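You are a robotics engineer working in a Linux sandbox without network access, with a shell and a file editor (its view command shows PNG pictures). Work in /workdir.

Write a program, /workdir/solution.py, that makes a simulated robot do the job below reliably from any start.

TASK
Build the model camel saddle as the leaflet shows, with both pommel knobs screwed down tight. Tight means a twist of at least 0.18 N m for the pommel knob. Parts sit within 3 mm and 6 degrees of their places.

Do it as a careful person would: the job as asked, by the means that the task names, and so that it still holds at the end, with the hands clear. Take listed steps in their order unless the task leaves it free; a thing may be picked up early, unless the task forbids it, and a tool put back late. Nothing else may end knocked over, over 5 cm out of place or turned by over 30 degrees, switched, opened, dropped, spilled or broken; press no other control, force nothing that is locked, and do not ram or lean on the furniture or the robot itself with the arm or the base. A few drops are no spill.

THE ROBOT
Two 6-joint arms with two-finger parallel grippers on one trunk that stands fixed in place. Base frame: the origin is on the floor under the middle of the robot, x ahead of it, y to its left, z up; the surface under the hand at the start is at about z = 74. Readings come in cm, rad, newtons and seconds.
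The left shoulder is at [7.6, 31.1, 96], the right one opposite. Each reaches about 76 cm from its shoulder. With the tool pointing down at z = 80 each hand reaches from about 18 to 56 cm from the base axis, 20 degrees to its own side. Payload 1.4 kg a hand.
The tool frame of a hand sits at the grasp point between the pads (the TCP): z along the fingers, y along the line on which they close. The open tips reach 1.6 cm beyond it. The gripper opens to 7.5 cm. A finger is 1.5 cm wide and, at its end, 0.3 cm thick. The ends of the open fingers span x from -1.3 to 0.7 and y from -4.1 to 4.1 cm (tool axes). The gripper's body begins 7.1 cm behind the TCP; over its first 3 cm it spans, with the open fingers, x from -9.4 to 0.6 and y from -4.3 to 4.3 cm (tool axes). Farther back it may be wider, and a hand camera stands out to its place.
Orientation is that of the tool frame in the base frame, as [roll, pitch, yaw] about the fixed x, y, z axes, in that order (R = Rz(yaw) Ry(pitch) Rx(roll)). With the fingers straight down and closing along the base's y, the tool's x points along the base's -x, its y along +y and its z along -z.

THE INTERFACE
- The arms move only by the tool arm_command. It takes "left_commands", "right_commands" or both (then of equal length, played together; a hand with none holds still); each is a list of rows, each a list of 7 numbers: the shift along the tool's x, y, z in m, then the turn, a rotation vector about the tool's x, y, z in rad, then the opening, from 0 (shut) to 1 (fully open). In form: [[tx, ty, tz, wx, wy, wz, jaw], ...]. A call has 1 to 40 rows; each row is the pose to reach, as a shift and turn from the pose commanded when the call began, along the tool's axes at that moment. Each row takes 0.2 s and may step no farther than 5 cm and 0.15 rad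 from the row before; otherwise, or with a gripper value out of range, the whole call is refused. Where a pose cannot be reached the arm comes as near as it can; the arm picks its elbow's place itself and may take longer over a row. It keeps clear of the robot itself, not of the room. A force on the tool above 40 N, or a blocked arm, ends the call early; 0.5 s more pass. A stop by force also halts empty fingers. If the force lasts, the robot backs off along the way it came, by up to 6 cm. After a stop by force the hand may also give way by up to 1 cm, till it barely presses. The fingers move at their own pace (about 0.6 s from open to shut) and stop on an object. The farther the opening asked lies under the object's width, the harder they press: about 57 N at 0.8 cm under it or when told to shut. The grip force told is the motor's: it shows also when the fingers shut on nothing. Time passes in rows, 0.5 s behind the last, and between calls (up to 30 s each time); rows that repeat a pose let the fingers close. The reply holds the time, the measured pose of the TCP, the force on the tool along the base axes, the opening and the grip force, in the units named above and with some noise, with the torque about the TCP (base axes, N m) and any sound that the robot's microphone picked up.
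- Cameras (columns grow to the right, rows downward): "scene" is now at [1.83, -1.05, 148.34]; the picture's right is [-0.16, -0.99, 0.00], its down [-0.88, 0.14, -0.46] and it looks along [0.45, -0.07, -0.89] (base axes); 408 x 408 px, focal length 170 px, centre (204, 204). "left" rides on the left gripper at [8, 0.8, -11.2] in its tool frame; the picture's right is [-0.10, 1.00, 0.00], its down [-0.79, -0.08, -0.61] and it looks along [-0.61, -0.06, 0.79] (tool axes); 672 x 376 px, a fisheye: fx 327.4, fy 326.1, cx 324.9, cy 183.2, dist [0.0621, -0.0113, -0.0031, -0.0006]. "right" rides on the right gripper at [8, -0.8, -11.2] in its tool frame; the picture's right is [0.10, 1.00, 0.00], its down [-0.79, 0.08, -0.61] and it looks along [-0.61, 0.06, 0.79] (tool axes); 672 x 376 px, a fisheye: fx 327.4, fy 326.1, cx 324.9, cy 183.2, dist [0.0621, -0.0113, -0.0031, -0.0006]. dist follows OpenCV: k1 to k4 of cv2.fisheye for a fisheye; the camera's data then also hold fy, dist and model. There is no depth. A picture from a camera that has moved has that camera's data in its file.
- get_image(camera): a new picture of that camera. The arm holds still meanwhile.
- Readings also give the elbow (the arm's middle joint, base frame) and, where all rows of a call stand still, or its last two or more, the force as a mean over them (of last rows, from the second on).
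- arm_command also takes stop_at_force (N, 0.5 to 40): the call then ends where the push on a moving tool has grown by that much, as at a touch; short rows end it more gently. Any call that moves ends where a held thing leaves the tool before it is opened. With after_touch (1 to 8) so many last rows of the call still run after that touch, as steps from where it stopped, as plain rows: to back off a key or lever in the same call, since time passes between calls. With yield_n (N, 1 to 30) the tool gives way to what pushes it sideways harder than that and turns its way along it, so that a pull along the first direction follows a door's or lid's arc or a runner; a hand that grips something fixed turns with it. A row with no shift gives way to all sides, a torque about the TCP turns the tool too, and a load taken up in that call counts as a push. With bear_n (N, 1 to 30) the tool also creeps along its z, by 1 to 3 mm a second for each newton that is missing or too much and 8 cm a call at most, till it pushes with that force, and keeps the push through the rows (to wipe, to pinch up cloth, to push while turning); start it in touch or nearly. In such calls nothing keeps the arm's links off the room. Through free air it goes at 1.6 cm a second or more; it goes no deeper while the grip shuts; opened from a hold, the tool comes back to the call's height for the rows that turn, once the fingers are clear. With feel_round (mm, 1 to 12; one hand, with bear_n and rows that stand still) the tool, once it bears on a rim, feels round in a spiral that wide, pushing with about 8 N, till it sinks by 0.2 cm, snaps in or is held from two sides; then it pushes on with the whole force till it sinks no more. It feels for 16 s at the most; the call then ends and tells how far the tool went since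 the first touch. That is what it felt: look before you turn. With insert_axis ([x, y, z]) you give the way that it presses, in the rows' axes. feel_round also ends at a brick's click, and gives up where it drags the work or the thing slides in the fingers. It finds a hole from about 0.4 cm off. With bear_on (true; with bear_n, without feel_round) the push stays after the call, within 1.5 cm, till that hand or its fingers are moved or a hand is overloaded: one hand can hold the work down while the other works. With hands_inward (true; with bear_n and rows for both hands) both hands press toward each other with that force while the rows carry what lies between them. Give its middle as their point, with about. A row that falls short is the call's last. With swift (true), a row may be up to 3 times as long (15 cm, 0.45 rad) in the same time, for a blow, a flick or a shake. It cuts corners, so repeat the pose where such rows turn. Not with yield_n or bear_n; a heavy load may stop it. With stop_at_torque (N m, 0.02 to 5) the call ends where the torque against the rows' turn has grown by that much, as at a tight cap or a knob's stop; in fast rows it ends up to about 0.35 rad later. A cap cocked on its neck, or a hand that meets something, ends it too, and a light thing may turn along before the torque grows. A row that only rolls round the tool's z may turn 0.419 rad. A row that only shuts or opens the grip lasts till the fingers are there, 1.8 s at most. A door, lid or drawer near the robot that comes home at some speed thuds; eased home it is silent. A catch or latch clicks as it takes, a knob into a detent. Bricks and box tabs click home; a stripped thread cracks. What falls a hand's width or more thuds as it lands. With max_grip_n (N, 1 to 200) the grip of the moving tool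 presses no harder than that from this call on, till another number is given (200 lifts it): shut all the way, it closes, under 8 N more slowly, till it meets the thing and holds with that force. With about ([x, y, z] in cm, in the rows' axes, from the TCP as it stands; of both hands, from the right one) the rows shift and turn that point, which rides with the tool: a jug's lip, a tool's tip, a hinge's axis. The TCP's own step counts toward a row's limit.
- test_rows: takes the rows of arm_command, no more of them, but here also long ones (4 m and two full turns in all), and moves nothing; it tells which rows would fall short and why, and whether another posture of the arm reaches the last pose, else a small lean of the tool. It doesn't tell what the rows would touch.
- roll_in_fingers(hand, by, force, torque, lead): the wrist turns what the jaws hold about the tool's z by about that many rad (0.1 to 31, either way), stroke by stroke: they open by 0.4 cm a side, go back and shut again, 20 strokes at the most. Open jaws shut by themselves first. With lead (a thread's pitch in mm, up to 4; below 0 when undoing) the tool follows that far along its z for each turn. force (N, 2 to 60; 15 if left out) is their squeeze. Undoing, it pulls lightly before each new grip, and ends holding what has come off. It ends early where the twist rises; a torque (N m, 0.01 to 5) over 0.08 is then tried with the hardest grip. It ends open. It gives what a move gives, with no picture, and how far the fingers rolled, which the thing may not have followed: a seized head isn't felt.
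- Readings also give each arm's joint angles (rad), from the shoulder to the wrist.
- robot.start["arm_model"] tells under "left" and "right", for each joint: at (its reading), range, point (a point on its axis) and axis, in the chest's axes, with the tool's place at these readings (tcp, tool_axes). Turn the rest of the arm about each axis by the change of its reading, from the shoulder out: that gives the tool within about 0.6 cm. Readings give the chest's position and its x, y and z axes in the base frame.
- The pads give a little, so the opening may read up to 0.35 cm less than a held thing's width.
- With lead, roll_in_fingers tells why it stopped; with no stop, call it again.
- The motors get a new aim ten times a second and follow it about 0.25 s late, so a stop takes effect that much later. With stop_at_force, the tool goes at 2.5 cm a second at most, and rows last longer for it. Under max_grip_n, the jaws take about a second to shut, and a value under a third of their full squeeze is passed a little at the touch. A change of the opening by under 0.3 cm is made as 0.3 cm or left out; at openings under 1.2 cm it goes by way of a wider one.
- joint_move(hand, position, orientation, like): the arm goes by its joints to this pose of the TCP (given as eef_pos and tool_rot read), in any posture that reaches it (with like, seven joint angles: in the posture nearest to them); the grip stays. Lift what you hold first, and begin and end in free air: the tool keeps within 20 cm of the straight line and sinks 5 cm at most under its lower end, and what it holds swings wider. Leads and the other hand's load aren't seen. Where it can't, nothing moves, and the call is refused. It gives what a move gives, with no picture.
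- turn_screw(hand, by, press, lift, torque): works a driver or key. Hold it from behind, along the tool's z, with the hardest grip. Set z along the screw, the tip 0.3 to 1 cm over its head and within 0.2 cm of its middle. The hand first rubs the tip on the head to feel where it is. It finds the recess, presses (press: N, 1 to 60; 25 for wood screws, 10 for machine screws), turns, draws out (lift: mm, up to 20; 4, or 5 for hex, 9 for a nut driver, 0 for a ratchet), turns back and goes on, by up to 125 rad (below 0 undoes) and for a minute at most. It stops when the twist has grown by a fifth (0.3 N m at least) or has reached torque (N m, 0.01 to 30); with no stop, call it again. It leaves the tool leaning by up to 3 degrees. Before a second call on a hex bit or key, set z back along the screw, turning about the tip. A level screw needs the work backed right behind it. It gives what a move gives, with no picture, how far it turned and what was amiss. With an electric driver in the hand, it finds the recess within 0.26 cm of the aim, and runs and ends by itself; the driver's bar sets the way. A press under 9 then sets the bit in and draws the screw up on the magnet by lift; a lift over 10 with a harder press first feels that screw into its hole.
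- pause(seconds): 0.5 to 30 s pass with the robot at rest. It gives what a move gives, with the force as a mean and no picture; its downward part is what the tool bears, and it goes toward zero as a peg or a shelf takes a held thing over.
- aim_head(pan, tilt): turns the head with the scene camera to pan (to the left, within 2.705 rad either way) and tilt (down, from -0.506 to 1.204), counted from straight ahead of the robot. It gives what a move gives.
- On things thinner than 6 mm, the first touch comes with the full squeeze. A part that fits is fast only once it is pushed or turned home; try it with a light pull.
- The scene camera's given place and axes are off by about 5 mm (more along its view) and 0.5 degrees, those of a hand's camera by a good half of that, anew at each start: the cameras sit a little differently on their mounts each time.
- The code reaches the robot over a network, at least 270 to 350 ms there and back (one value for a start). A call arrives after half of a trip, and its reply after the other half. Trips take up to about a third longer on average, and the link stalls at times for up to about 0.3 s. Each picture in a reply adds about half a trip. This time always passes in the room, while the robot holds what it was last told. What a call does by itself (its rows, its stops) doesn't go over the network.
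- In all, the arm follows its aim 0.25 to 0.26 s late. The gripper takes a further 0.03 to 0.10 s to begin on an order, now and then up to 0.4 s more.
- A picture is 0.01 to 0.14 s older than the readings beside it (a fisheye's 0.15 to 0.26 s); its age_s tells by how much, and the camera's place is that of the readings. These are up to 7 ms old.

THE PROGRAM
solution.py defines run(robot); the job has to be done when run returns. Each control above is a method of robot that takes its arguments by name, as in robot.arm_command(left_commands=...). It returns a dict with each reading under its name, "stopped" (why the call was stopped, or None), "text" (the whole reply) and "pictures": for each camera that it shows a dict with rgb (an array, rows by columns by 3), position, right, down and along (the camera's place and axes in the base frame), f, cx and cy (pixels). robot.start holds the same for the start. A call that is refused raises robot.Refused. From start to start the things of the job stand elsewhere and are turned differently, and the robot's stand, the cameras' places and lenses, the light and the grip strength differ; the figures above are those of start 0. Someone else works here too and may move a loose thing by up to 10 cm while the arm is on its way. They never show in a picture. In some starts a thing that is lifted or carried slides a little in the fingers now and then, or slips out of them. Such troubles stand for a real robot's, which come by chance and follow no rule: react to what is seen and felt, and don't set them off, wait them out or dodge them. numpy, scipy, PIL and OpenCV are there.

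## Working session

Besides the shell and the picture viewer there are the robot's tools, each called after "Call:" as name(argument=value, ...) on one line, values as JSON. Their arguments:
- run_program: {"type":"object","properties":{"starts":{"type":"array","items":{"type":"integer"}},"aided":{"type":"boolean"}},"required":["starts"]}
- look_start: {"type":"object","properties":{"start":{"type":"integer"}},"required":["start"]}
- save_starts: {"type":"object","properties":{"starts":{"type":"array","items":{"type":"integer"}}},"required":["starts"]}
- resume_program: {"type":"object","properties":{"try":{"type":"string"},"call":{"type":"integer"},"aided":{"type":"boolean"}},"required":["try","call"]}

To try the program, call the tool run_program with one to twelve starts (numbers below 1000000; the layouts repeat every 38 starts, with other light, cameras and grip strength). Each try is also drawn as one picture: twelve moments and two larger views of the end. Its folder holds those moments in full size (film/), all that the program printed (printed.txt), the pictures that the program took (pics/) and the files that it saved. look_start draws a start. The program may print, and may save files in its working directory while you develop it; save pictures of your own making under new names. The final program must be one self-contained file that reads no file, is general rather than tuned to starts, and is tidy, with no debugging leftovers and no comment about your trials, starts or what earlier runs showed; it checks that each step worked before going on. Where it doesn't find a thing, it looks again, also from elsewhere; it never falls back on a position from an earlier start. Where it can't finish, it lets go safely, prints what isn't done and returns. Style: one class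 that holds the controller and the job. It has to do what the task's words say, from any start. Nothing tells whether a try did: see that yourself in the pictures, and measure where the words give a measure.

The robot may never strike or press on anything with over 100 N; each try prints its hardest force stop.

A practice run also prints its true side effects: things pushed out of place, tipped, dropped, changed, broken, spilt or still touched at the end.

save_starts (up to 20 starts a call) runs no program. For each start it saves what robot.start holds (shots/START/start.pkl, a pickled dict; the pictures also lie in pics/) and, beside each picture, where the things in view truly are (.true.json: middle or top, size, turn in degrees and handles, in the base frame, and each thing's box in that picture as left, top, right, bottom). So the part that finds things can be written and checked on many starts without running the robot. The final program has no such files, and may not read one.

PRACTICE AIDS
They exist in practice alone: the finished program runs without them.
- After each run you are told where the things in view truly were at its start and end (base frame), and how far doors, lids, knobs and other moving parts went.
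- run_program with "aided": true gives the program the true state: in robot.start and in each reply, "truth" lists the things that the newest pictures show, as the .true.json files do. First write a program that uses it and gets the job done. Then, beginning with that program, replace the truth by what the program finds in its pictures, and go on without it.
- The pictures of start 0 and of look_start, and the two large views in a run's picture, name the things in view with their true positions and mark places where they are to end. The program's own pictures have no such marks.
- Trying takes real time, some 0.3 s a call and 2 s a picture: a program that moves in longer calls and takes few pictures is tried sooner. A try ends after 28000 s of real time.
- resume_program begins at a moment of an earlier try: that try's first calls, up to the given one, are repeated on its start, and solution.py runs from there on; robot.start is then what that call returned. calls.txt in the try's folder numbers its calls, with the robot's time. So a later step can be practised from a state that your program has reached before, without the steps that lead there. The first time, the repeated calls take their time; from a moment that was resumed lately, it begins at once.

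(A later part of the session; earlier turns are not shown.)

```bash
cd /workdir && sed -n 1,560p src/7_job.py
```

```text
# ---------------------------------------------------------------- the job

# The tool's true pose differs from its reading by a shift and a turn in the axes before the last joint.
# Their sigmas: for a constant, for a slope along each joint and for a part that holds only nearby.
USUAL_JOINTS = np.array([0, 0.5, 1.6, 1.0, 0, 0])
ERROR_SIGMA = np.ravel([[0.35, 0.35, 0.55] + [rad(2.2)] * 3, [0.35, 0.7, 0.35] + [rad(0.7)] * 3]
                       + [[0.35] * 3 + [rad(0.7)] * 3] * 4 + [[0.15] * 3 + [rad(0.7)] * 3, [0.12] * 3 + [rad(0.25)] * 3])
BACKLASH = np.array([0.08] * 3 + [rad(0.15)] * 3)
FRICTION = rad([0.08, 0.42, 0.22, 0.32, 0.12, 0.12])
MOST_SAG = rad([0.8, 2.0, 1.7, 1.7, 1.2, 1.0])
PARKED = np.array([1.2, 0, 1.7, 1.2, 0, 0])
MIN_SLACK = 0.06
MIN_ROOM = 0.15
PICK_RISE = 3.2
GENTLE, FIRM = 8, 200
THREAD, LEAD, TIGHT = 0.62, 0.1, 0.26
TRIES = np.array([[0, 0, 0], [0, 0, 0], [0.25, 0, 0], [-0.25, 0, 0], [0, 0.2, 0], [0, -0.2, 0], [0.5, 0, 0], [-0.5, 0, 0]])
ASTRAY, SIGHT = 14.0, 52.0
MOST_TROUBLES = 8
DETOUR, HOPELESS = 2.2, 30.0
NO_PLAN = Record(cost=np.inf)
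FOOTPRINT = box([0, 0, 10], [25, 15.2, 20])


def cost_of(option):
    return option.cost


def regrip_cost(sort):
    """Lattices and arches stand on the table only on their narrow tenons."""
    return DETOUR * (3 if sort in (LATTICE, ARCH) else 1)


def apart(sites, site):
    """How far the frame's ends are, at most, from where they would be on another site."""
    return norm((sites - site)[..., :2, 3], axis=-1) + 12 * np.abs(sites[..., :2, 0] @ site[:2, 1])


class SaddleBuilder:
    """Moves the arms by what the cameras show and builds the saddle step by step."""

    def __init__(self, robot):
        self.robot = robot
        self.random = np.random.default_rng(0)
        self.arms = [Record(name=name, side=side, jaw=1.0, load=None, hold=None, setbacks=0, calibrated=False,
                            errors=0 * ERROR_SIGMA, spread=np.diag(ERROR_SIGMA ** 2), seen_at=USUAL_JOINTS,
                            sag=np.zeros(6), lens=make_view(robot.start["pictures"][name]))
                     for name, side in (("left", 1), ("right", -1))]
        self.note(robot.start)
        for arm in self.arms:
            arm.aim, arm.mount = arm.read, inv(arm.read) @ arm.lens.T
        self.table = self.site = None
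        self.troubles = 0
        self.things = []
        self.add(LEAFLET)
        self.frame = self.add(FRAME)
        for sort, content, places in RACKS:
            rack = self.add(sort)
            for local in places:
                self.add(content, rack, local)
        for sort in (SEAT, KNOB, KNOB, COLLAR, COLLAR):
            self.add(sort)

    # ------------------------------------------------------------ readings and plain moves

    def note(self, reply):
        for arm in self.arms:
            R = Rotation.from_euler("xyz", reply[arm.name + "_tool_rot"]).as_matrix()
            arm.read = pose(reply[arm.name + "_eef_pos"], R)
            arm.width = reply[arm.name + "_width"]
        return reply

    def error_terms(self, arm, joints):
        nearness = np.exp(-(norm(joints - arm.seen_at, axis=-1, keepdims=True) / 0.6) ** 2)
        return np.concatenate([np.ones_like(nearness), joints - USUAL_JOINTS, nearness], -1)

    def error_at(self, arm, read):
        """The true pose of the tool in the axes of its reading, for one or many readings."""
        joints = joints_of(arm.side, read)
        error = self.error_terms(arm, joints) @ arm.errors.reshape(-1, 6)
        roll = poses_of(0, joints[..., 5:] * UP)
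        return roll @ poses_of(error[..., :3], error[..., 3:]) @ np.swapaxes(roll, -1, -2)

    def tool(self, arm):
        return arm.read @ self.error_at(arm, arm.read)

    def as_read(self, arm, T, rounds=3):
        """What the readings tell when the tool truly is at T."""
        read = T
        for _ in range(rounds):
            read = T @ inv(self.error_at(arm, read))
        return read

    def joints(self, arm, T=None, rounds=3):
        """The joints' readings now, or with the tool at T."""
        return joints_of(arm.side, arm.read if T is None else self.as_read(arm, T, rounds))

    def send(self, arm, path, touch=False, **options):
        """Plays a path of joint readings. The command leads each joint by its sag and by its friction."""
        start = self.joints(arm)
        lead, commands = joints_of(arm.side, arm.aim) - start, []
        for before, joints in zip([start, start, *path], [start, *path]):
            lead = np.clip(lead + 4 * (joints - before), arm.sag - FRICTION, arm.sag + FRICTION)
            commands.append(tool_of(arm.side, joints + lead))
        for first in range(0, len(commands), 20):
            chunk = commands[first:first + 20]
            rows = [[*(untwist(inv(arm.aim) @ T) * [0.01, 0.01, 0.01, 1, 1, 1]), arm.jaw] for T in chunk]
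            reply = self.note(self.robot.arm_command(**{arm.name + "_commands": rows}, **options))
            arm.aim = chunk[-1]
            if reply["stopped"] or "out of reach" in reply["text"]:
                arm.aim, arm.sag = arm.read, np.zeros(6)
                raise RuntimeError(f"the arm was stopped: {reply['stopped'] or 'a pose is out of reach'}")
        if not touch:
            lead += path[-1] - self.joints(arm)
            arm.sag = np.clip(np.clip(arm.sag, lead - FRICTION, lead + FRICTION), -MOST_SAG, MOST_SAG)
        return reply

    def glide(self, arm, T, step=1.5, touch=False):
        """One straight move of the tool to T, with time to settle."""
        goal = self.as_read(arm, T)
        distance, angle = gap(arm.read, goal)
        count = int(max(distance / step, angle / 0.09)) + 1
        poses = np.array([between(arm.read, goal, min(i / count, 1)) for i in range(1, count + 4)])
        return self.send(arm, joints_of(arm.side, poses), touch)

    def move(self, arm, T, step=1.5):
        """A straight move through free air, repeated where it falls short."""
        for _ in range(3):
            self.glide(arm, T, step)
            distance, angle = gap(self.tool(arm), T)
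            if distance + 6 * angle < 0.6:
                return
            if distance > 3:
                break
        raise RuntimeError("the hand does not get to its place")

    def set_jaw(self, arm, width, squeeze=FIRM):
        arm.jaw = float(np.clip(width / FULL_OPENING, 0, 1))
        self.send(arm, [self.joints(arm)] * (2 if squeeze == FIRM else 8), touch=True, max_grip_n=squeeze)

    # ------------------------------------------------------------ what is where

    def add(self, sort, base=None, local=np.eye(4)):
        """A thing that is yet to be found. `lost` tells how far from its last place a thing may be."""
        self.things.append(Record(tag=object(), kind=sort, T=raised(local, -999), base=base, local=local, doubt=1.0,
                                  lost=0.0 if base else np.inf, home=None, tight=False))
        return self.things[-1]

    def group(self, thing):
        """The thing and all that it carries."""
        return [thing] + [part for other in self.things if other.base is thing for part in self.group(other)]

    def root(self, thing):
        return self.root(thing.base) if thing.base else thing

    def standing(self):
        """The things that stand on the table."""
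        held = [arm.load for arm in self.arms]
        return [thing for thing in self.things
                if not (thing.base or thing.lost or thing in held or thing.kind is LEAFLET)]

    def shift(self, thing, T):
        motion = T @ inv(thing.T)
        for member in self.group(thing):
            member.T = motion @ member.T

    def follow_loads(self):
        for arm in self.arms:
            if arm.load:
                self.shift(arm.load, self.tool(arm) @ arm.hold)

    def bodies(self, without=()):
        """The (shape, pose) of the things whose place is known."""
        self.follow_loads()
        return [(BEAM_SHADE, np.eye(4))] + [(thing.kind.form, thing.T) for thing in self.things
                                            if not (thing in without or self.root(thing).lost)]

    def held(self, arm):
        """The (shape, pose in the tool's axes) of the load."""
        return [(arm.load.kind.form, arm.hold)] if arm.load else []

    def hand(self, arm):
        return hand_solids(arm.width if arm.load else max(arm.width, arm.jaw * FULL_OPENING), self.held(arm))

    def cloud(self, without=()):
        """Points on all that is in the way; lost things count where they were last."""
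        self.follow_loads()
        return np.vstack([BEAM.cloud] + [apply(thing.T, thing.kind.form.cloud) for thing in self.things if thing not in without])

    # ------------------------------------------------------------ looking

    def picture(self, camera):
        return make_view(self.robot.get_image(camera=camera)["pictures"][camera])

    def scene_view(self, pan, tilt):
        self.note(self.robot.aim_head(pan=pan, tilt=tilt))
        view = self.picture("scene")
        view.blind = hidden_by_robot(view, [(arm.side, self.joints(arm)) for arm in self.arms])
        view.arm = None
        return view

    def hand_view(self, arm):
        """A new picture from the hand, with the camera where the arm is believed to hold it."""
        view = self.picture(arm.name)
        joints = self.joints(arm)
        fade = np.r_[np.ones(len(ERROR_SIGMA) - 6), self.error_terms(arm, joints)[-1] * np.ones(6)]
        arm.errors = arm.errors * fade
        arm.spread = arm.spread * np.outer(fade, fade) + np.diag((1 - fade ** 2) * ERROR_SIGMA ** 2)
        arm.spread[-6:, -6:] += np.diag(BACKLASH ** 2)
        arm.seen_at = joints
        view.T = self.tool(arm) @ arm.mount
        view.blind = hidden_by_hand(view, arm.mount, arm.width)
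        view.arm, view.table = arm, self.table
        return view

    def camera_span(self, arm):
        """Six directions in which the arm's errors may lie: how they move the camera and change the errors."""
        terms = np.kron(self.error_terms(arm, arm.seen_at), np.eye(6))
        root = np.linalg.cholesky(terms @ arm.spread @ terms.T)
        return adjoint(inv(arm.mount) @ pose(R=rz(arm.seen_at[5]))) @ root, arm.spread @ terms.T @ inv(root).T

    def match(self, view, things, search=0.0, least=0.0):
        """Fits loose things, with what they carry, and the arm's errors to a hand picture.

        Notes for each whether it was seen: None where too little of it is in view.
        """
        arm = view.arm
        camera, gain = self.camera_span(arm)
        parts = [part for thing in things for part in self.group(thing)]
        blocks = [camera] + [freedom(0.04, 0.04, 0, 0, 0, 0.004) if part.base else
                             freedom(part.doubt, part.doubt, 0, 0, 0, part.doubt / 12) for part in parts]
        ends = np.cumsum([block.shape[1] for block in blocks])
        camera, *spans = [np.pad(block, ((0, 0), (end - block.shape[1], ends[-1] - end)))
                          for block, end in zip(blocks, ends)]
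        for part, span in zip(parts, spans):
            span[5] *= not part.kind.round
            if part.base and not part.kind.round:
                part.T = between(part.T, part.base.T @ part.local, 0.4)
            if part.base:
                span += adjoint(inv(part.T) @ part.base.T) @ spans[parts.index(part.base)]
        movers = [(part.kind.form, part.T, span) for part, span in zip(parts, spans)]
        others = self.bodies(parts)
        reaches = (12, 6, 3, 2) if search else (6, 3, 2)
        fits = [fit_edges(view, movers, camera, others, reaches)]
        if search and fits[0].amount > 8 and fits[0].worst < 0.6:
            main = int(np.argmax(np.trace(fits[0].amounts, axis1=1, axis2=2)))
            for motion in search_edges(view, [mover[:2] for mover in movers], main, search, (-0.07, 0.0, 0.07), others):
                start = state_for(view, movers[main], camera, motion)
                fits.append(fit_edges(view, movers, camera, others, reaches, start))
        fit = max(fits, key=lambda f: f.share + f.worst - f.cost / (f.amount + 50) - (f.amount < 0.5 * fits[0].amount))
        self.last_fit = fit
        for thing in things:
            own = [self.root(part) is thing for part in parts]
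            found = thing.found = tally(fit.hits[own], fit.amounts[own])
            thing.seen = None if found.amount < (8 if thing.kind.round else 40) else bool(
                found.share > 0.47 and found.worst > 0.38 and found.share + found.worst > least)
        good = [thing for thing in things if thing.seen]
        if good and any(thing.seen is False for thing in things):
            self.match(view, good, search)
        elif good:
            arm.errors = arm.errors + gain @ fit.state[:6]
            arm.spread = arm.spread - gain @ (np.eye(6) - fit.spread[:6, :6]) @ gain.T
            view.T = self.tool(arm) @ arm.mount
            for part, T in zip(parts, fit.poses):
                if self.root(part).seen:
                    part.T, part.doubt = T, 0.12

    def look(self, arm, thing, search=0.0, strict=False):
        """Corrects the arm and the things in view by a picture, and makes sure that the thing is there.

        Unless the look is strict, a faint outline will do for that.
        """
        view = self.hand_view(arm)
        root = self.root(thing)
        self.match(view, self.standing(), search)
        if root.seen is False:
            faint, doubt, root.doubt = root.found, root.doubt, 1.0
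            self.match(view, [root], 2.5, faint.share + faint.worst + 0.25 * (not strict))
            if root.seen is False and (strict or faint.share < 0.28):
                root.lost = ASTRAY
                raise RuntimeError(f"the {root.kind.name} is not where it was")
            root.doubt = min(root.doubt, doubt)
        return view

    def measure_hold(self, view):
        """Measures how the load sits between the pads: much as it was taken, or else as it has slid since."""
        arm, thing = view.arm, view.arm.load
        tool, others = self.tool(arm), self.bodies([thing])
        axes = adjoint(inv(arm.taken) @ pose(R=ry(np.arctan2(tool[2, 0], tool[2, 2]))))
        sways = not thing.kind.round

        def fitted(slide, sink, sway, start=0.0):
            span = axes * [slide, 0.04, -sink, 0.004 + arm.lean / 30, sway * sways, 0.02 if thing.kind is ARCH else 0.006]
            return fit_edges(view, [(thing.kind.form, tool @ arm.taken, span)], 0 * span, others, (5, 3, 2), start)

        if arm.width < thing.kind.width - 0.6:
            raise RuntimeError(f"the {thing.kind.name} has slipped out")
        fit = fitted(0.05, 0.11, 0.025)
        if grade_of(fit) < arm.grade - 0.15:
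            turns = [0] if not sways else (0, -1.3, 1.3) if fit.share > 0.4 else 1.3 * np.arange(-4, 5)
            starts = product((0, -1.3, 1.3), [0], (0, 0.8, 1.7, 2.7), [0], turns, [0])
            slid = max((fitted(0.25, 0.6, 0.055, start) for start in starts), key=grade_of)
            if grade_of(slid) > grade_of(fit) + 0.15 + 3 / (fit.amount + 1):
                fit, arm.taken = slid, inv(tool) @ slid.poses[0]
        self.last_fit = fit
        if fit.share > 0.3:
            arm.hold, arm.grade = inv(tool) @ fit.poses[0], grade_of(fit)

    # ------------------------------------------------------------ finding

    def spot(self, view, thing, radius):
        """Looks for a thing in a picture, within the radius of its last place."""
        members = self.group(thing)
        spots = spots_on(self.table, 0.8 if thing.kind.round else 1.5)
        spots = spots[norm(spots - thing.T[:3, 3], axis=1) < radius]
        if thing.kind.round:
            spots = spots[in_picture(view, spots + 1.5 * UP, 1.7, SIGHT + 4)]
        others = self.bodies(members)
        T, grade = find(view, [(part.kind, inv(thing.T) @ part.T) for part in members], spots, others)
        if grade and thing.kind.round:
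            rival = KNOB if thing.kind is COLLAR else COLLAR
            nearby = table_grid(0.5, *(T[:2, 3:] + [-1.5, 1.6]))
            grade -= find(view, [(rival, np.eye(4))], nearby, others)[1]
        if grade > 0.1:
            self.shift(thing, T)
            thing.lost, thing.doubt = 0.0, 1.0

    def vantages(self, arm):
        """Free poses of the empty hand, high over the table, at random: (joints, the view from there)."""
        hand, cloud = self.hand(arm), self.cloud()
        arm.lens.blind = hidden_by_hand(arm.lens, arm.mount, 0)
        for swing, out, pitch, yaw in self.random.uniform([-1.1, 18, -0.25, -0.6], [0.5, 48, 0.6, 0.6], (150, 4)):
            R = rz(swing * arm.side)
            tool = pose(shoulder_of(arm.side) + R @ [out, 0, 1], R @ rz(yaw) @ ry(-pitch) @ DOWN)
            joints = self.joints(arm, tool)
            if slack(joints) > 0.1 and self.room(arm, joints, hand, cloud, 5)[1] >= 5:
                yield joints, Record(**{**vars(arm.lens), "T": tool @ arm.mount, "table": self.table})

    def in_sight(self, view, points):
        """Which of the points the view shows well and from aslant, together with what is round them."""
        eye = view.T[:3, 3]
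        seen = in_picture(view, points, 2.8, SIGHT) & (unit(eye - points)[:, 2] < 0.94)
        seen[seen] = first_hit(eye, points[seen], [(Record(solids=[form.hull]), T) for form, T in self.bodies()]) > 1
        return seen

    def overview(self, arms, points):
        """A picture from the hand that can see most of the points, or None if none can see any."""
        options = [(self.in_sight(view, points).sum(), arm, joints) for arm in arms for joints, view in self.vantages(arm)]
        count, arm, joints = max(options, key=lambda option: option[0], default=(0, None, None))
        if not count:
            return None
        self.park(self.arms[arm.side > 0])
        self.set_jaw(arm, 0)
        self.travel(arm, joints)
        view = self.hand_view(arm)
        self.match(view, self.standing(), 6)
        return view

    def calibrate(self, arm):
        """Finds how the camera sits on the hand, by the fingers' outline against the table; then the arm's errors."""
        outline = apply(inv(arm.mount), np.vstack([apply(T, FINGER.P[FINGER.length > 0][::9]) for T in finger_poses(6)]))

        def bare(view):
            points = apply(view.T, outline)
            return np.mean(over_table(view, points, 3) & np.isinf(first_hit(view.T[:3, 3], points, self.bodies())))

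        self.park(self.arms[arm.side > 0])
        self.travel(arm, max(self.vantages(arm), key=lambda vantage: bare(vantage[1]))[0])
        mount, span = arm.mount, freedom(0.17, 0.2, 0.35, 0.004, 0.004, 0.004)
        for width, reaches in ((FULL_OPENING, (14, 8, 4, 2)), (4.5, (6, 3, 2))):
            self.set_jaw(arm, width)
            view = self.picture(arm.name)
            view.T = mount
            fit = fit_edges(view, [(FINGER, T, 0 * span) for T in finger_poses(arm.width)], span, reaches=reaches)
            self.last_fit = fit
            if fit.worst < 0.45:
                raise RuntimeError("the fingers are not seen well")
            mount, span = fit.camera, span @ np.linalg.cholesky(fit.spread)
        arm.mount = mount
        marks = [apply(thing.T, ring(3, 8, sides=5)) for thing in self.standing() if not thing.kind.round]
        if not (marks and self.overview([arm], np.vstack(marks)) and any(thing.seen for thing in self.standing())):
            raise RuntimeError("the hand's camera does not find the things that the head's has seen")
        arm.calibrated = True

    def views(self):
        """Ever more pictures to find things in: from the hands as they are, from the head, from the hands moved about."""
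        for arm in self.arms:
            if arm.calibrated and not self.parked(arm):
                view = self.hand_view(arm)
                self.match(view, self.standing(), 2.5)
                yield view
        for pan, tilt in ((0, 0.95), (0.4, 1.0), (-0.4, 0.85)):
            if any(thing.lost and not thing.kind.round for thing in self.things):
                for arm in self.arms:
                    self.park(arm)
                view = self.scene_view(pan, tilt)
                self.table = self.table or find_table(view)
                yield view
        for arm in self.arms:
            if not arm.calibrated:
                self.calibrate(arm)
        unseen = spots_on(self.table, 3) + 1.5 * UP
        while True:
            near = [norm(unseen - thing.T[:3, 3], axis=1) < thing.lost for thing in self.missing()]
            unseen = unseen[np.any(near, 0)]
            view = self.overview([arm for arm in self.arms if not arm.load], unseen)
            if not view:
                return
            seen = self.in_sight(view, unseen)
            yield view
            if not seen.any():
                return
            unseen = unseen[~seen]

    def missing(self):
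        return [thing for thing in self.things if thing.lost and thing.kind is not LEAFLET]

    def survey(self):
        """Finds all things whose place is not known.

        Where that fails, the next search takes in the whole table and also makes sure of the small things found so far.
        """
        for view in self.views():
            for thing in self.things:
                if thing.lost and (view.arm or not thing.kind.round):
                    self.spot(view, thing, thing.lost)
            if not self.missing():
                return
        missing = self.missing()
        if any(np.isinf(thing.lost) and thing.kind.round for thing in missing):
            for thing in self.standing():
                thing.lost = 3.0 * thing.kind.round
        for thing in missing:
            thing.lost = np.inf
        raise RuntimeError("not found: " + ", ".join(thing.kind.name for thing in missing))

    # ------------------------------------------------------------ planning

    def reach_cost(self, arm, tools, rise, least=MIN_SLACK):
        """For tool poses with a straight way up by `rise`: 0 with joints to spare, infinite out of reach."""
        low, high = (self.as_read(arm, raised(tools, height), 1) for height in (-0.3, rise))
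        joints = joints_of(arm.side, high)
        spare = np.minimum(slack(joints), slack(joints_of(arm.side, low)))
        x, z = (low[..., axis, :3] @ HAND_MARKS.T + low[..., axis, 3:] for axis in (0, 2))
        spare *= np.maximum(x - BEAM_FRONT, z - BEAM_TOP).min(-1) > 0.85
        costs = 20 * np.maximum(0.33 - spare, 0) ** 2 + 30 * np.maximum(0.12 - spare, 0) + 0.1 * np.abs(joints[..., 5])
        behind_beam = (x[..., 0] < BEAM_FRONT - 2) & (low[..., 2, 3] < BEAM_TOP)
        return np.where(spare > least, costs + behind_beam, np.inf)

    def best_turn(self, arm, hand, tools, costs, rise, cloud, limit=np.inf, least=MIN_ROOM):
        """Adds the cost of narrow room to that of the tool poses: (the lowest cost under the limit, its index)."""
        best = (np.inf, None)
        for i in np.argsort(costs):
            room, cost = 1.5, costs[i]
            for height in np.linspace(0, rise, int(rise / 2) + 2):
                if cost < limit:
                    tool = raised(tools[i], height)
                    room = clearance(links_of(arm.side, joints_of(arm.side, tool))[0], tool, hand, cloud, room)
                    cost = costs[i] + (1.5 - room) ** 2 + 8 * max(0.55 - room, 0) if room > least else np.inf
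            if cost < limit:
                best, limit = (cost, i), cost
        return best

    def reach_costs(self, arm, sort, source, target, turns=slice(None)):
        """For one or many poses, by grasp: its own cost, and by turn those of taking at source and of giving at target."""
        fitting = any(np.allclose(target[..., 2, 3] - TABLE, slot[2, 3], atol=0.1) for slot in sort.slots)
        costs = self.turning_cost(arm, target)[..., None] if fitting and sort is KNOB else sort.costs
        rise = sort.rise if fitting else 2.5
        first = self.reach_cost(arm, source[..., None, None, :, :] @ sort.takes[:costs.shape[-1], turns], PICK_RISE)
        second = self.reach_cost(arm, target[..., None, None, :, :] @ sort.gives[:costs.shape[-1], turns], rise)
        if fitting:
            second += sort.awkward[:costs.shape[-1], turns]
        return Record(own=costs, first=first, second=second, rise=rise, least=costs + first.min(-1) + second.min(-1))

    def rough_cost(self, sort, source, target):
        """By reach alone, for one or many poses: how hard it is to take a thing from source to target."""
        turns = slice(None, None, 2 if sort.round else 1)
        return np.min([self.reach_costs(arm, sort, source, target, turns).least.min(-1) for arm in self.arms], 0)

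    def plan(self, thing, source, target):
        """The best arm and grasp to take a thing from source to target; NO_PLAN if there is none."""
        sort, cloud = thing.kind, self.cloud(self.group(thing))
        here, there = (cloud[norm(cloud[:, :2] - T[:2, 3], axis=1) < 38] for T in (source, target))
        best = NO_PLAN
        for arm in self.arms:
            reach = self.reach_costs(arm, sort, source, target)
            chance = self.random.random(len(reach.own)) * max(self.troubles - 1, 0)
            for i in () if arm.load else np.argsort(reach.least + chance):
                takes, gives, cost = sort.takes[i], sort.gives[i], reach.own[i] + chance[i]
                if reach.least[i] + chance[i] >= best.cost:
                    break
                first, j = self.best_turn(arm, sort.hand, source @ takes, reach.first[i], PICK_RISE, here, best.cost - cost)
                if j is not None:
                    cost += first
                    second, k = self.best_turn(arm, sort.hand, target @ gives, reach.second[i], reach.rise, there, best.cost - cost)
                    if k is not None:
                        best = Record(cost=cost + second, arm=arm, thing=thing, take=takes[j], hold=gives[j],
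                                      target=target @ gives[k] @ inv(gives[j]))
        return best

    def routes(self, start, goal):
        """Corner lists from start to goal: the straight way, then ever longer detours, mostly upward."""
        routes = []
        for size in np.linspace(0.1, 1, 120):
            corners = [end + size * (self.random.normal(0, 0.22, 6) + [0, -0.6 * self.random.random(), 0, 0, 0, 0])
                       for end in (start, goal)]
            if self.random.random() < 0.4:
                corners = [np.mean(corners, 0)]
            if slack(np.array(corners)).min() > 0.1:
                routes.append([start, *corners, goal])
        return [[start, goal]] + sorted(routes, key=lambda r: norm(np.diff(r, axis=0) * [2, 2, 2, 1, 1, 0.5], axis=1).sum())

    def room(self, arm, joints, hand, cloud, enough):
        """The tool's place at these readings, and the arm's distance from the cloud."""
        links, R = links_of(arm.side, joints)
        read = pose(links[2] + R @ HAND, R)
        tool = read @ self.error_at(arm, read)
        return tool[:3, 3], clearance(links, tool, hand, cloud, enough)

    def room_now(self, arm):
        return self.room(arm, self.joints(arm), self.hand(arm), self.cloud([arm.load]), 5)[1]

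    def travel(self, arm, goal):
        """Takes the arm to the joint angles by a way that keeps clear of everything known."""
        other = self.arms[arm.side > 0]
        start, hand = self.joints(arm), self.hand(arm)
        cloud = np.vstack([self.cloud([arm.load]), arm_cloud(other.side, self.joints(other), self.hand(other))])
        ends = [self.room(arm, joints, hand, cloud, 5) for joints in (start, goal)]
        if ends[1][1] < 0 or slack(goal) < 0:
            raise RuntimeError("the hand's goal is blocked or out of reach")

        def free(joints, margin):
            place, room = self.room(arm, joints, hand, cloud, margin)
            return room >= min(margin, *(least - 0.2 + 0.05 * margin * norm(place - end) for end, least in ends))

        routes = self.routes(start, goal)
        for margin in (5, 2.5, 1.2):
            for corners in routes:
                if all(free(joints, margin) for joints in corners[1:-1]) and all(
                        free(joints, margin) for joints in self.random.permutation(joint_path(arm.side, corners, 1.5, 0.1))):
                    return self.send(arm, joint_path(arm.side, corners, 3, 0.1) + [goal, goal])
        raise RuntimeError("there is no free way for the arm")

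    def parked(self, arm):
        return norm(self.joints(arm) - PARKED * [arm.side, 1, 1, 1, 1, 1]) < 0.2

    def park(self, arm):
        if not self.parked(arm):
            self.travel(arm, PARKED * [arm.side, 1, 1, 1, 1, 1])

    def stand_for(self, arm, thing, goal):
        """Joint angles near the tool pose `goal` at which the hand is clear of all and its camera sees the thing well."""
        hand, cloud = self.hand(arm), self.cloud([arm.load])
        marks = np.vstack([apply(part.T, part.kind.form.cloud) for part in self.group(self.root(thing))])
        marks = self.random.choice(marks, 150)
        arm.lens.blind = hidden_by_hand(arm.lens, arm.mount, arm.width)
        axes, stands = rz(heading(goal)), []
        for back, aside, up in product((-3, 0, 3, 6, 9), (-7, 0, 7), (0, 2, 4, 6)):
            tool = pose(axes @ [back, aside, up]) @ goal
            joints, camera = self.joints(arm, tool), tool @ arm.mount
```

```bash
cd /workdir && sed -n 560,1090p src/7_job.py
```

```text
            joints, camera = self.joints(arm, tool), tool @ arm.mount
            if slack(joints) > 0.03:
                screens = [(BEAM_SHADE, np.eye(4))] + [(form, tool @ T) for form, T in self.held(arm)]
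                shown = usable(arm.lens, project(arm.lens, apply(inv(camera), marks)))
                shown &= first_hit(camera[:3, 3], marks, screens) > 1
                merit = self.room(arm, joints, hand, cloud, 4)[1] + 5 * min(shown.mean(), 0.5)
                stands.append((merit + 0.1 * up - 0.12 * abs(back - 3) - 0.07 * abs(aside), joints))
        if not stands:
            raise RuntimeError(f"the {thing.kind.name} is out of reach")
        return max(stands, key=lambda stand: stand[0])[1]

    def approach(self, arm, thing, goal):
        """Brings the hand to goal(), near the thing, after a look at it from a safe distance."""
        self.park(self.arms[arm.side > 0])
        self.travel(arm, self.stand_for(arm, thing, goal()))
        for other in self.standing():
            other.doubt = max(other.doubt, 0.3)
        view = self.look(arm, thing, 2.5, strict=True)
        seen = self.root(thing).seen
        for other in self.standing():
            if other.seen is False:
                self.spot(view, other, ASTRAY)
        if arm.load:
            self.measure_hold(view)
        self.travel(arm, self.joints(arm, goal()))
        return self.look(arm, thing, 1.5, strict=not seen)

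    # ------------------------------------------------------------ handling

    def come_down(self, arm, thing, goal, heights, within, lever=0.0):
        """Goes down by steps over goal(), which follows the thing as it is seen.

        Joints that keep their direction lag steadily, so each step makes up for the miss of the last.
        At the end the point `lever` under the tool is within about the given distance of its line.
        Tells whether the way down was free.
        """
        for i, height in enumerate([*heights, *[heights[-1]] * 6]):
            self.glide(arm, raised(goal(), height), 0.5)
            if (self.tool(arm) - goal())[2, 3] > height + 0.8:
                return False
            view = self.look(arm, thing)
            if arm.load and i < len(heights):
                self.measure_hold(view)
            point = goal()[:3, 3] + (height - lever) * UP
            miss = apply(self.tool(arm) @ inv(raised(goal(), height)), point) - point
            more = i + 1 - len(heights)
            if more >= 0 and norm(miss * [1, 1, 0.4]) + 4 * gap(self.tool(arm), goal())[1] < within + 0.02 * more:
                break
        return True

    def reach_round(self, arm, thing, take):
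        """Brings the open fingers round a thing, with the tool at `take` in its axes."""
        self.set_jaw(arm, thing.kind.opening)
        self.approach(arm, thing, lambda: raised(thing.T @ take, PICK_RISE))
        if not self.come_down(arm, thing, lambda: thing.T @ take, (PICK_RISE - 0.7, 1.2, 0.4, 0), 0.15):
            raise RuntimeError(f"the fingers do not get down round the {thing.kind.name}")

    def shut_on(self, arm, thing, lean=0.0):
        """Fingers that lean to the thing press gently, so that they do not tip what it stands in."""
        self.set_jaw(arm, 0, GENTLE if lean else FIRM)
        if not -0.4 < arm.width - thing.kind.width < 0.4 + 2 * lean:
            if thing is not arm.load:
                self.root(thing).lost = ASTRAY
            raise RuntimeError(f"the fingers missed the {thing.kind.name}")

    def pick(self, plan, slot=None, errand=None):
        """Lifts a thing, which is then to be fitted in the slot, or to be stood at the pose `errand`."""
        arm, thing, lean = plan.arm, plan.thing, round(gap(plan.take, plan.hold)[1], 2)
        self.reach_round(arm, thing, plan.take)
        self.shut_on(arm, thing, lean)
        slip = untwist(inv(plan.take) @ inv(thing.T) @ self.tool(arm)) * [1, 0, 1, 0, 1, thing.kind is ARCH]
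        thing.home = thing.base or thing.home
        arm.load, arm.slot, arm.errand, thing.base = thing, slot, errand, None
        arm.hold = arm.taken = inv(plan.hold @ twist(slip))
        arm.grade, arm.lean, arm.setbacks = 1.6, lean, 0
        self.move(arm, raised(self.tool(arm), PICK_RISE), 0.7)
        if lean:
            self.shut_on(arm, thing)
        self.measure_hold(self.hand_view(arm))

    def let_go(self, arm, base, rise):
        thing = arm.load
        self.follow_loads()
        arm.load, thing.base = None, base
        self.set_jaw(arm, thing.kind.opening)
        self.move(arm, raised(self.tool(arm), rise))

    def set_down(self, arm, target):
        """Stands the load on the table."""
        thing = arm.load
        self.travel(arm, self.joints(arm, raised(target @ inv(arm.hold), 2.5)))
        view = self.hand_view(arm)
        self.match(view, self.standing(), 1.5)
        self.measure_hold(view)
        self.move(arm, raised(target @ inv(arm.hold), 0.8))
        self.glide(arm, raised(target @ inv(arm.hold), -0.4), 0.25, touch=True)
        self.let_go(arm, None, PICK_RISE)
        self.shift(thing, target)
        thing.doubt, thing.home = 0.6, None
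        self.look(arm, thing, 1.5)

    def insert(self, arm, base, local):
        """Fits the load at the pose `local` in the axes of `base`."""
        thing, sort = arm.load, arm.load.kind
        aside = np.zeros(3)

        def goal():
            return base.T @ local @ pose(aside) @ inv(arm.hold)

        def lower(height, step):
            """Goes down and tells how high above its seat the load has stayed."""
            self.glide(arm, raised(goal(), height), step, touch=True)
            self.measure_hold(self.look(arm, base))
            return (self.tool(arm) @ arm.hold - base.T @ local)[2, 3]

        def enters():
            if sort is KNOB:
                self.glide(arm, raised(goal(), THREAD - 0.4), 0.15, touch=True)
                return (self.tool(arm) - goal())[2, 3] < THREAD + 0.12 or self.thread_holds(arm, base)
            return lower(sort.entry - 1.3, 0.2) < sort.entry - 0.6 and any(lower(-0.6, 0.3) < 0.45 for _ in range(2))

        if sort is KNOB:
            local = local @ pose(R=rz(self.widest_sweep(arm, goal())[0]))
        heights = sort.entry + np.array([1.8, 1.1, 0.65, 0.3])
        for aside in TRIES:
            self.measure_hold(self.approach(arm, base, lambda: raised(goal(), sort.rise)))
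            if self.come_down(arm, base, goal, heights, 0.13, inv(arm.hold)[2, 3]) and enters():
                break
            self.move(arm, raised(self.tool(arm), goal()[2, 3] + sort.rise - self.tool(arm)[2, 3]), 0.7)
        else:
            arm.setbacks += 2
            raise RuntimeError(f"the {sort.name} does not go in")
        if sort is KNOB:
            arm.load, thing.base, thing.T = None, self.frame, raised(base.T @ local, THREAD)
            return self.screw(arm, thing, inv(arm.hold))
        self.let_go(arm, self.root(base), PICK_RISE + 1)
        thing.T, thing.local, thing.home = base.T @ local, local, None
        self.check_seat(self.look(arm, base), thing)

    def check_seat(self, view, thing):
        """A part that stands proud of its seat counts as loose again."""
        fit = fit_one(view, thing.kind.form, thing.T, freedom(0.03, 0.03, 0.5, 0, 0, 0), self.bodies([thing]), (12, 6, 3, 2))
        self.last_fit = fit
        if fit.share > 0.4 and (fit.poses[0] - thing.T)[2, 3] > 0.45:
            thing.T, thing.base = fit.poses[0], None
            raise RuntimeError(f"the {thing.kind.name} is not seated")

    def post_under(self, T):
        return min((part for part in self.group(self.frame) if part.kind is ARCH), key=lambda arch: norm((arch.T - T)[:2, 3]))

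    def reach_with_load(self, arm, target, rise):
        """The load's pose for the best way to bring it, as it is held, to the target; None if there is no way."""
        sort = arm.load.kind
        cloud = self.cloud([arm.load])
        tools = target @ sort.turns @ inv(arm.taken)
        give = self.best_turn(arm, sort.hand, tools, self.reach_cost(arm, tools, rise, 0.02), rise, cloud, least=0.0)[1]
        return None if give is None else target @ sort.turns[give]

    def deliver(self, arm):
        """Fits the load in its slot, or else in the other. Where that is not wanted or not possible, puts it away."""
        sort = arm.load.kind
        slots = [] if arm.errand is not None else sorted(self.free_slots(sort), key=lambda slot: slot is not arm.slot)
        if sort is KNOB:
            slots = [slot for slot in slots if self.sweeps(arm, self.frame.T @ slot @ UPRIGHT)[1].max() > 0.7]
        options = (self.reach_with_load(arm, self.frame.T @ slot, sort.rise) for slot in slots)
        target = next((target for target in options if target is not None), None)
        if target is None or arm.setbacks > 2:
            self.troubles += arm.errand is None
            return self.put_away(arm)
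        base = self.post_under(target) if sort.round else self.frame
        local = inv(base.T) @ target
        if sort.round:
            local = pose(local[2, 3] * UP, rz(heading(local)))
        self.insert(arm, base, local)

    def free_spots(self, thing, near):
        """Poses on the table with room round the thing, those nearest to a point first."""
        cloud, hull = self.cloud(self.group(thing)), thing.kind.form.hull
        if self.site is not None and thing is not self.frame:
            cloud = np.vstack([cloud, apply(self.site, FRAME.form.cloud)])
        spots = [pose(spot, rz(angle)) for spot in table_grid(4, (24, 54), (-44, 45))
                 for angle in ((0,) if thing.kind.round else rad([0, 45, 90, 135]))]
        for spot in sorted(spots, key=lambda T: norm(T[:3, 3] - near)):
            if depth_in(self.table, apply(spot, hull.corners)).min() > 2 and depth_in(hull, apply(inv(spot), cloud)).max() < -4:
                yield spot

    def put_away(self, arm):
        """Puts the load back in its rack, or stands it on the table: where its errand says, or else nearby."""
        thing = arm.load
        if thing.home and arm.errand is None:
            rack, local = thing.home, thing.local
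            target = self.reach_with_load(arm, rack.T @ local, PICK_RISE)
            return self.insert(arm, rack, local if target is None else inv(rack.T) @ target)
        wanted = [] if arm.errand is None or arm.setbacks > 1 else [arm.errand]
        for spot in chain(wanted, self.free_spots(thing, (thing.T if arm.errand is None else arm.errand)[:3, 3])):
            target = self.reach_with_load(arm, spot, 2.5)
            if target is not None:
                return self.set_down(arm, target)
        raise RuntimeError(f"there is no room to put the {thing.kind.name} down")

    def lay_down(self, arm):
        """The last resort for a load: lowers it onto whatever is under it and lets go."""
        for _ in range(8):
            self.glide(arm, raised(self.tool(arm), min(0.3 - self.room_now(arm), 0)), 0.7, touch=True)
        self.let_go(arm, None, PICK_RISE)

    # ------------------------------------------------------------ screwing

    def sweeps(self, arm, T):
        """For turns of the tool from T about the upright through it: how far it could then go on clockwise."""
        turns = -np.arange(64) * np.pi / 32
        place = [*T[:2, 3], TABLE + KNOB_SEAT + UPRIGHT[2, 3]]
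        tools = pose(place) @ poses_of(0, turns[:, None] * UP) @ pose(R=T[:3, :3])
        cloud = self.cloud([arm.load, *self.group(self.frame)])
        joints = self.joints(arm, tools)
        free = np.isfinite(self.reach_cost(arm, tools, KNOB.rise, 0.0)) & (slack(joints) > MIN_SLACK)
        free[free] = [self.room(arm, angles, KNOB.hand, cloud, 2)[1] > 1 for angles in joints[free]]
        return turns, np.array([np.argmin(np.roll(free, -i)) - 1 for i in range(64)]) * np.pi / 32

    def widest_sweep(self, arm, T):
        turns, lengths = self.sweeps(arm, T)
        if lengths.max() < 0.6:
            raise RuntimeError("the hand has no room to turn the knob")
        return turns[lengths.argmax()], lengths.max()

    def thread_holds(self, arm, post):
        """Tells by a light, short pull whether the knob has taken the thread: the post and its collar then come along."""
        before = self.tool(arm)
        self.glide(arm, raised(before, 0.8), 0.2, touch=True)
        view, rise = self.hand_view(arm), (self.tool(arm) - before)[2, 3]
        parts = [part for part in self.group(self.frame) if norm((part.T - post.T)[:2, 3]) < 2]
        span = freedom(0.05, 0.05, 0.1, 0, 0, 0)
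        stayed, lifted = (fit_edges(view, [(part.kind.form, raised(part.T, height), adjoint(inv(part.T) @ post.T) @ span)
                                           for part in parts], 0 * span, self.bodies(parts), (4, 3, 2)) for height in (0, rise))
        self.last_fit = (stayed, lifted, rise)
        if lifted.share > stayed.share:
            self.glide(arm, raised(before, -0.3), 0.2, touch=True)
        return lifted.share > stayed.share

    def turning_cost(self, arm, T):
        """For one or many poses of a knob on its stud: how short the strokes there would be."""
        free = np.isfinite(self.reach_cost(arm, T[..., None, :, :] @ KNOB.gives[0], PICK_RISE)).sum(-1)
        return np.where(free >= 5, 0.25 * (10 - free), np.inf)

    def stroke(self, arm, start, axis, idle, careful):
        """Turns the gripped knob clockwise about the point `axis` till it is tight or the wrist can go no farther.

        The hand presses down, so that the frame does not turn along. `idle` collects the torques of the free thread.
        Returns the angle turned and the twist reached.
        """
        length = self.sweeps(arm, start)[1][0]
        angle = torque = 0.0
        while angle < length and torque < TIGHT:
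            step = 0.1 if careful or torque > 0.08 else 0.4
            angles = np.minimum(angle + step * np.array([0, 0.2, 0.4, 0.6, 0.8, 1, 1, 1]), length)
            press = 0.6 + 3 * max(torque, 0.15 * careful)
            path = pose(axis - press * UP) @ poses_of(0, -angles[:, None] * UP) @ pose(-axis) @ start
            readings = [self.send(arm, self.joints(arm, path), touch=True)[arm.name + "_torque"][2]]
            usual = np.median(idle[:60])
            if readings[0] - usual > 0.05:
                readings += [self.robot.pause(seconds=0.5)[arm.name + "_torque"][2] for _ in range(3)]
            angle, torque = angles[-1], np.mean(readings) - usual
            careful &= angle < 0.5
            idle.append(readings[0])
        return angle, torque

    def screw(self, arm, knob, take):
        """Screws down the knob, gripped on its stud with the tool at `take`, till a fresh grip finds it tight at once."""
        idle, total, torque = [0.0, 0.03, 0.06], 0.0, 0.0
        while total < 2 * THREAD / LEAD * 2 * np.pi:
            was_tight = torque >= TIGHT
            angle, torque = self.stroke(arm, knob.T @ take, knob.T[:3, 3], idle, torque > 0.08)
            total += max(angle, 0.5)
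            knob.T[2, 3] = max(knob.T[2, 3] - angle * LEAD / (2 * np.pi), self.frame.T[2, 3] + KNOB_SEAT)
            knob.tight = was_tight and torque >= TIGHT and angle < 0.45
            self.glide(arm, raised(self.tool(arm), -0.1), touch=True)
            self.set_jaw(arm, KNOB.opening)
            if knob.tight:
                return self.move(arm, raised(self.tool(arm), PICK_RISE))
            take = pose(R=rz(heading(inv(knob.T) @ self.tool(arm) @ pose(R=DOWN)))) @ UPRIGHT
            back = wrap(self.widest_sweep(arm, knob.T @ take)[0] - np.pi + 0.5) + np.pi - 0.5
            turns = np.linspace(0, back, int(abs(back) / 0.09) + 2)
            self.send(arm, self.joints(arm, knob.T @ poses_of(0, turns[:, None] * UP) @ take))
            take = pose(R=rz(back)) @ take
            self.look(arm, knob, 1.0)
            self.come_down(arm, knob, lambda: knob.T @ take, (0,), 0.15)
            self.shut_on(arm, knob)
        raise RuntimeError("the knob does not get tight")

    def screw_on(self, knob):
        """Takes up the work on a knob that is on its stud but not yet tight."""
        take = UPRIGHT
        arm = max(self.arms, key=lambda arm: self.sweeps(arm, knob.T @ take)[1].max())
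        take = pose(R=rz(self.widest_sweep(arm, knob.T @ take)[0])) @ take
        self.reach_round(arm, knob, take)
        self.shut_on(arm, knob)
        self.screw(arm, knob, take)

    # ------------------------------------------------------------ the frame's place

    def free_slots(self, sort):
        fitted = [thing for thing in self.group(self.frame) if thing.kind is sort]
        return [slot for slot in sort.slots if all(norm((self.frame.T @ slot - thing.T)[:3, 3]) > 3 for thing in fitted)]

    def loose(self, sort):
        return [thing for thing in self.things if thing.kind is sort and self.root(thing) is not self.frame]

    @contextmanager
    def in_thought(self):
        """Things that are rearranged within are put back afterwards."""
        saved = [(thing.T, thing.base) for thing in self.things]
        yield
        for thing, (T, base) in zip(self.things, saved):
            thing.T, thing.base = T, base

    def ways(self, sort):
        """For each loose part and free slot: the plan to bring it straight there, and the cost of that or of a detour."""
        for thing in self.loose(sort):
            for slot in self.free_slots(sort):
                target = self.frame.T @ slot
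                plan = self.plan(thing, thing.T, target)
                cost = plan.cost
                if cost > regrip_cost(sort):
                    ends = [min(self.plan(thing, T, T).cost, HOPELESS) for T in (thing.T, target)]
                    cost = min(cost, regrip_cost(sort) + ends[0] / 2 + ends[1])
                yield Record(cost=min(cost, 2 * HOPELESS), thing=thing, slot=slot, plan=plan)

    def best_way(self, sort):
        """The way to bring a part after which the other one of its sort follows best; `total` is the cost of both."""
        best = None
        for way in sorted(self.ways(sort), key=cost_of):
            if not best or way.cost + 0.3 < best.total:
                with self.in_thought():
                    way.thing.T, way.thing.base = self.frame.T @ way.slot, self.frame
                    way.total = way.cost + min((other.cost for other in self.ways(sort)), default=0)
                if not best or way.total < best.total - 0.1:
                    best = way
        return best

    def room_at(self, sites, thing):
        """How far a thing is from the saddle on each of the sites."""
        cloud = apply(thing.T, thing.kind.form.cloud[::3])
        return np.array([-depth_in(FOOTPRINT, apply(inv(site), cloud)).max() for site in sites])

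    def movable(self):
        return [thing for thing in self.standing() if thing.kind in STEPS]

    def moves_to_site(self):
        """Plays through, in thought, how small parts are cleared off the site and the frame is stood there: the plans."""
        plans = []
        if apart(self.site, self.frame.T) > 2.5:
            for thing in [thing for thing in self.movable() if self.room_at([self.site], thing)[0] < 2] + [self.frame]:
                spots = [self.site] if thing is self.frame else islice(self.free_spots(thing, thing.T[:3, 3]), 10)
                plans.append(min((self.plan(thing, thing.T, spot) for spot in spots), key=cost_of, default=NO_PLAN))
                if plans[-1] is not NO_PLAN:
                    self.shift(thing, plans[-1].target)
        return plans

    def rehearse(self, site, enough):
        """The cost of the whole job with the frame at the site, added up till it is `enough`."""
        self.site = site
        with self.in_thought():
            total = sum(DETOUR + plan.cost / 2 for plan in self.moves_to_site())
            for sort in STEPS:
                if total < enough:
                    total += self.best_way(sort).total
                    for thing, slot in zip(self.loose(sort), self.free_slots(sort)):
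                        thing.T, thing.base = self.frame.T @ slot, self.frame
        return total

    def sites(self):
        """Places for the frame, unlike each other, those first that promise most by reach and room."""
        sites = np.array([pose([x, y, TABLE], rz(rad(angle))) for x in np.arange(29, 58, 2.5)
                          for y in range(-27, 28, 3) for angle in range(0, 180, 15)])
        corners = sites[:, None, :3, :3] @ FOOTPRINT.corners[..., None] + sites[:, None, :3, 3:]
        sites = sites[(depth_in(self.table, corners[..., 0]).min(1) > 1) & (corners[..., 0, 0].min(1) > BEAM_FRONT + 3)]
        costs = np.zeros(len(sites))
        for thing in self.things:
            if thing is not self.frame and not thing.base:
                rooms = self.room_at(sites, thing)
                costs += np.where(rooms > 2, 0.25 * np.maximum(7 - rooms, 0), 2 * DETOUR if thing.kind in STEPS else np.inf)
        sites, costs = sites[costs < np.inf], costs[costs < np.inf]
        costs += self.rough_cost(FRAME, self.frame.T, sites) / 2
        for sort in STEPS:
            things, slots = self.loose(sort), self.free_slots(sort)
            table = np.full((len(things), len(slots), len(sites)), HOPELESS)
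            for j, slot in enumerate(slots):
                regrip = regrip_cost(sort) + self.rough_cost(sort, sites @ slot, sites @ slot)
                for i, thing in enumerate(things):
                    table[i, j] = np.minimum(table[i, j], np.minimum(self.rough_cost(sort, thing.T, sites @ slot), regrip))
            costs += np.minimum(table.trace(), table[::-1].trace())
        while np.isfinite(costs).any():
            site = sites[costs.argmin()]
            yield site
            costs[apart(sites, site) < 4.5] = np.inf

    def choose_site(self):
        """Settles where the saddle is built: where the frame stands, or where the arms reach it better."""
        best, least = self.frame.T, self.rehearse(self.frame.T, np.inf)
        for i, site in enumerate(islice(self.sites(), 40)):
            if i >= 12 and least < HOPELESS:
                break
            cost = self.rehearse(site, least)
            if cost < least:
                best, least = site, cost
        self.site = best

    # ------------------------------------------------------------ the job

    def detour(self, thing, target, least):
        """The best plan to stand a part on a handier spot on its way to the target, if both legs cost under `least`."""
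        best, spots = NO_PLAN, np.array(list(self.free_spots(thing, thing.T[:3, 3])))
        if len(spots):
            extra = regrip_cost(thing.kind) - DETOUR / 2 + norm((spots - thing.T)[:, :2, 3], axis=1) / 80
            rough = extra + self.rough_cost(thing.kind, thing.T, spots) / 2 + self.rough_cost(thing.kind, spots, target)
            for i in np.argsort(rough):
                if rough[i] < least:
                    plan = self.plan(thing, thing.T, spots[i])
                    cost = extra[i] + plan.cost / 2 + self.plan(thing, spots[i], target).cost
                    if cost < least:
                        best, least = plan, cost
        return best

    def draw_out(self, seat):
        """Draws a seat that lies too near the robot to be gripped outward, with one finger in one of its holes."""
        tools, cloud = seat.T @ HOOKS, self.cloud([seat])
        options = [(*self.best_turn(arm, SEAT.hand, tools, self.reach_cost(arm, tools, PICK_RISE), PICK_RISE, cloud), arm)
                   for arm in self.arms]
        _, index, arm = min(options, key=lambda option: option[0])
        if index is None:
            raise RuntimeError("no finger gets to the seat")
        self.reach_round(arm, seat, HOOKS[index])
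        seat.lost = ASTRAY
        self.set_jaw(arm, 3)
        self.glide(arm, pose([3.5, 0, 0]) @ self.tool(arm), 0.3, touch=True)
        self.retreat(arm)

    def fetch(self, sort):
        """Picks up the next part, to fit it or to stand it on a handier spot first."""
        way = self.best_way(sort)
        if way.cost < way.plan.cost:
            plan = self.detour(way.thing, self.frame.T @ way.slot, way.plan.cost)
            if plan is not NO_PLAN:
                return self.pick(plan, errand=plan.target)
        if way.plan is NO_PLAN:
            raise RuntimeError(f"no arm can bring the {sort.name}")
        return self.pick(way.plan, slot=way.slot)

    def undone(self):
        """What is still to do, in the leaflet's order."""
        knobs = [part for part in self.group(self.frame) if part.kind is KNOB and not part.tight]
        return [f"fit the {sort.name}" for sort in STEPS for _ in self.free_slots(sort)] + ["tighten the knob"] * len(knobs)

    def work(self):
        """Does whatever comes next."""
        if self.missing():
            return self.survey()
        for arm in self.arms:
            if arm.load:
                return self.deliver(arm)
        for seat in self.loose(SEAT):
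            if seat.T[0, 3] < BEAM_FRONT + 8 and self.plan(seat, seat.T, seat.T) is NO_PLAN:
                return self.draw_out(seat)
        fitted = self.group(self.frame)[1:]
        for part in fitted:
            if part.kind is KNOB and not part.tight:
                return self.screw_on(part)
        if not fitted:
            if self.site is None:
                self.choose_site()
            with self.in_thought():
                plans = self.moves_to_site()
            if NO_PLAN in plans:
                self.site = None
                raise RuntimeError("the frame cannot be brought to its site")
            if plans:
                return self.pick(plans[0], errand=plans[0].target)
        return self.fetch(next(sort for sort in STEPS if self.free_slots(sort)))

    def retreat(self, arm):
        """After a trouble: notes if the load has slipped out, lets go of all but a load, and rises clear."""
        thing = arm.load
        arm.setbacks += 1
        if thing and arm.width < thing.kind.width - 0.6:
            self.follow_loads()
            arm.load = None
            if thing.home:
                thing.base, thing.T = thing.home, thing.home.T @ thing.local
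            else:
                thing.T, thing.lost = pose([*thing.T[:2, 3], TABLE], rz(heading(thing.T))), ASTRAY
        if not arm.load and arm.jaw == 0 and arm.width > 0.3:
            self.set_jaw(arm, arm.width + 2.4)
        for _ in range(4):
            goal = raised(self.tool(arm), 2.5)
            if self.room_now(arm) >= 5 or slack(self.joints(arm, goal)) < 0:
                break
            self.glide(arm, goal, 0.7)

    def attempt(self, action, *arguments):
        """Tells whether the action went well; if not, the arms draw back."""
        try:
            action(*arguments)
            return True
        except (RuntimeError, self.robot.Refused) as trouble:
            print("trouble:", trouble)
            self.troubles += 1
        if action != self.retreat:
            self.note(self.robot.pause(seconds=1))
            for arm in self.arms:
                self.attempt(self.retreat, arm)
        return False

    def build(self):
        fewest = len(self.undone())
        for _ in range(120):
            if not self.undone() or self.troubles > MOST_TROUBLES:
                break
            self.attempt(self.work)
            if len(self.undone()) < fewest:
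                fewest, self.troubles = len(self.undone()), 0
        for arm in self.arms:
            for action in (self.put_away, self.put_away, self.put_away, self.lay_down):
                if arm.load:
                    self.attempt(action, arm)
            for _ in range(3):
                self.attempt(self.park, arm)
        print("not done: " + ", ".join(self.undone()) if self.undone() else "The saddle is built and both knobs are tight.")


def run(robot):
    SaddleBuilder(robot).build()
```

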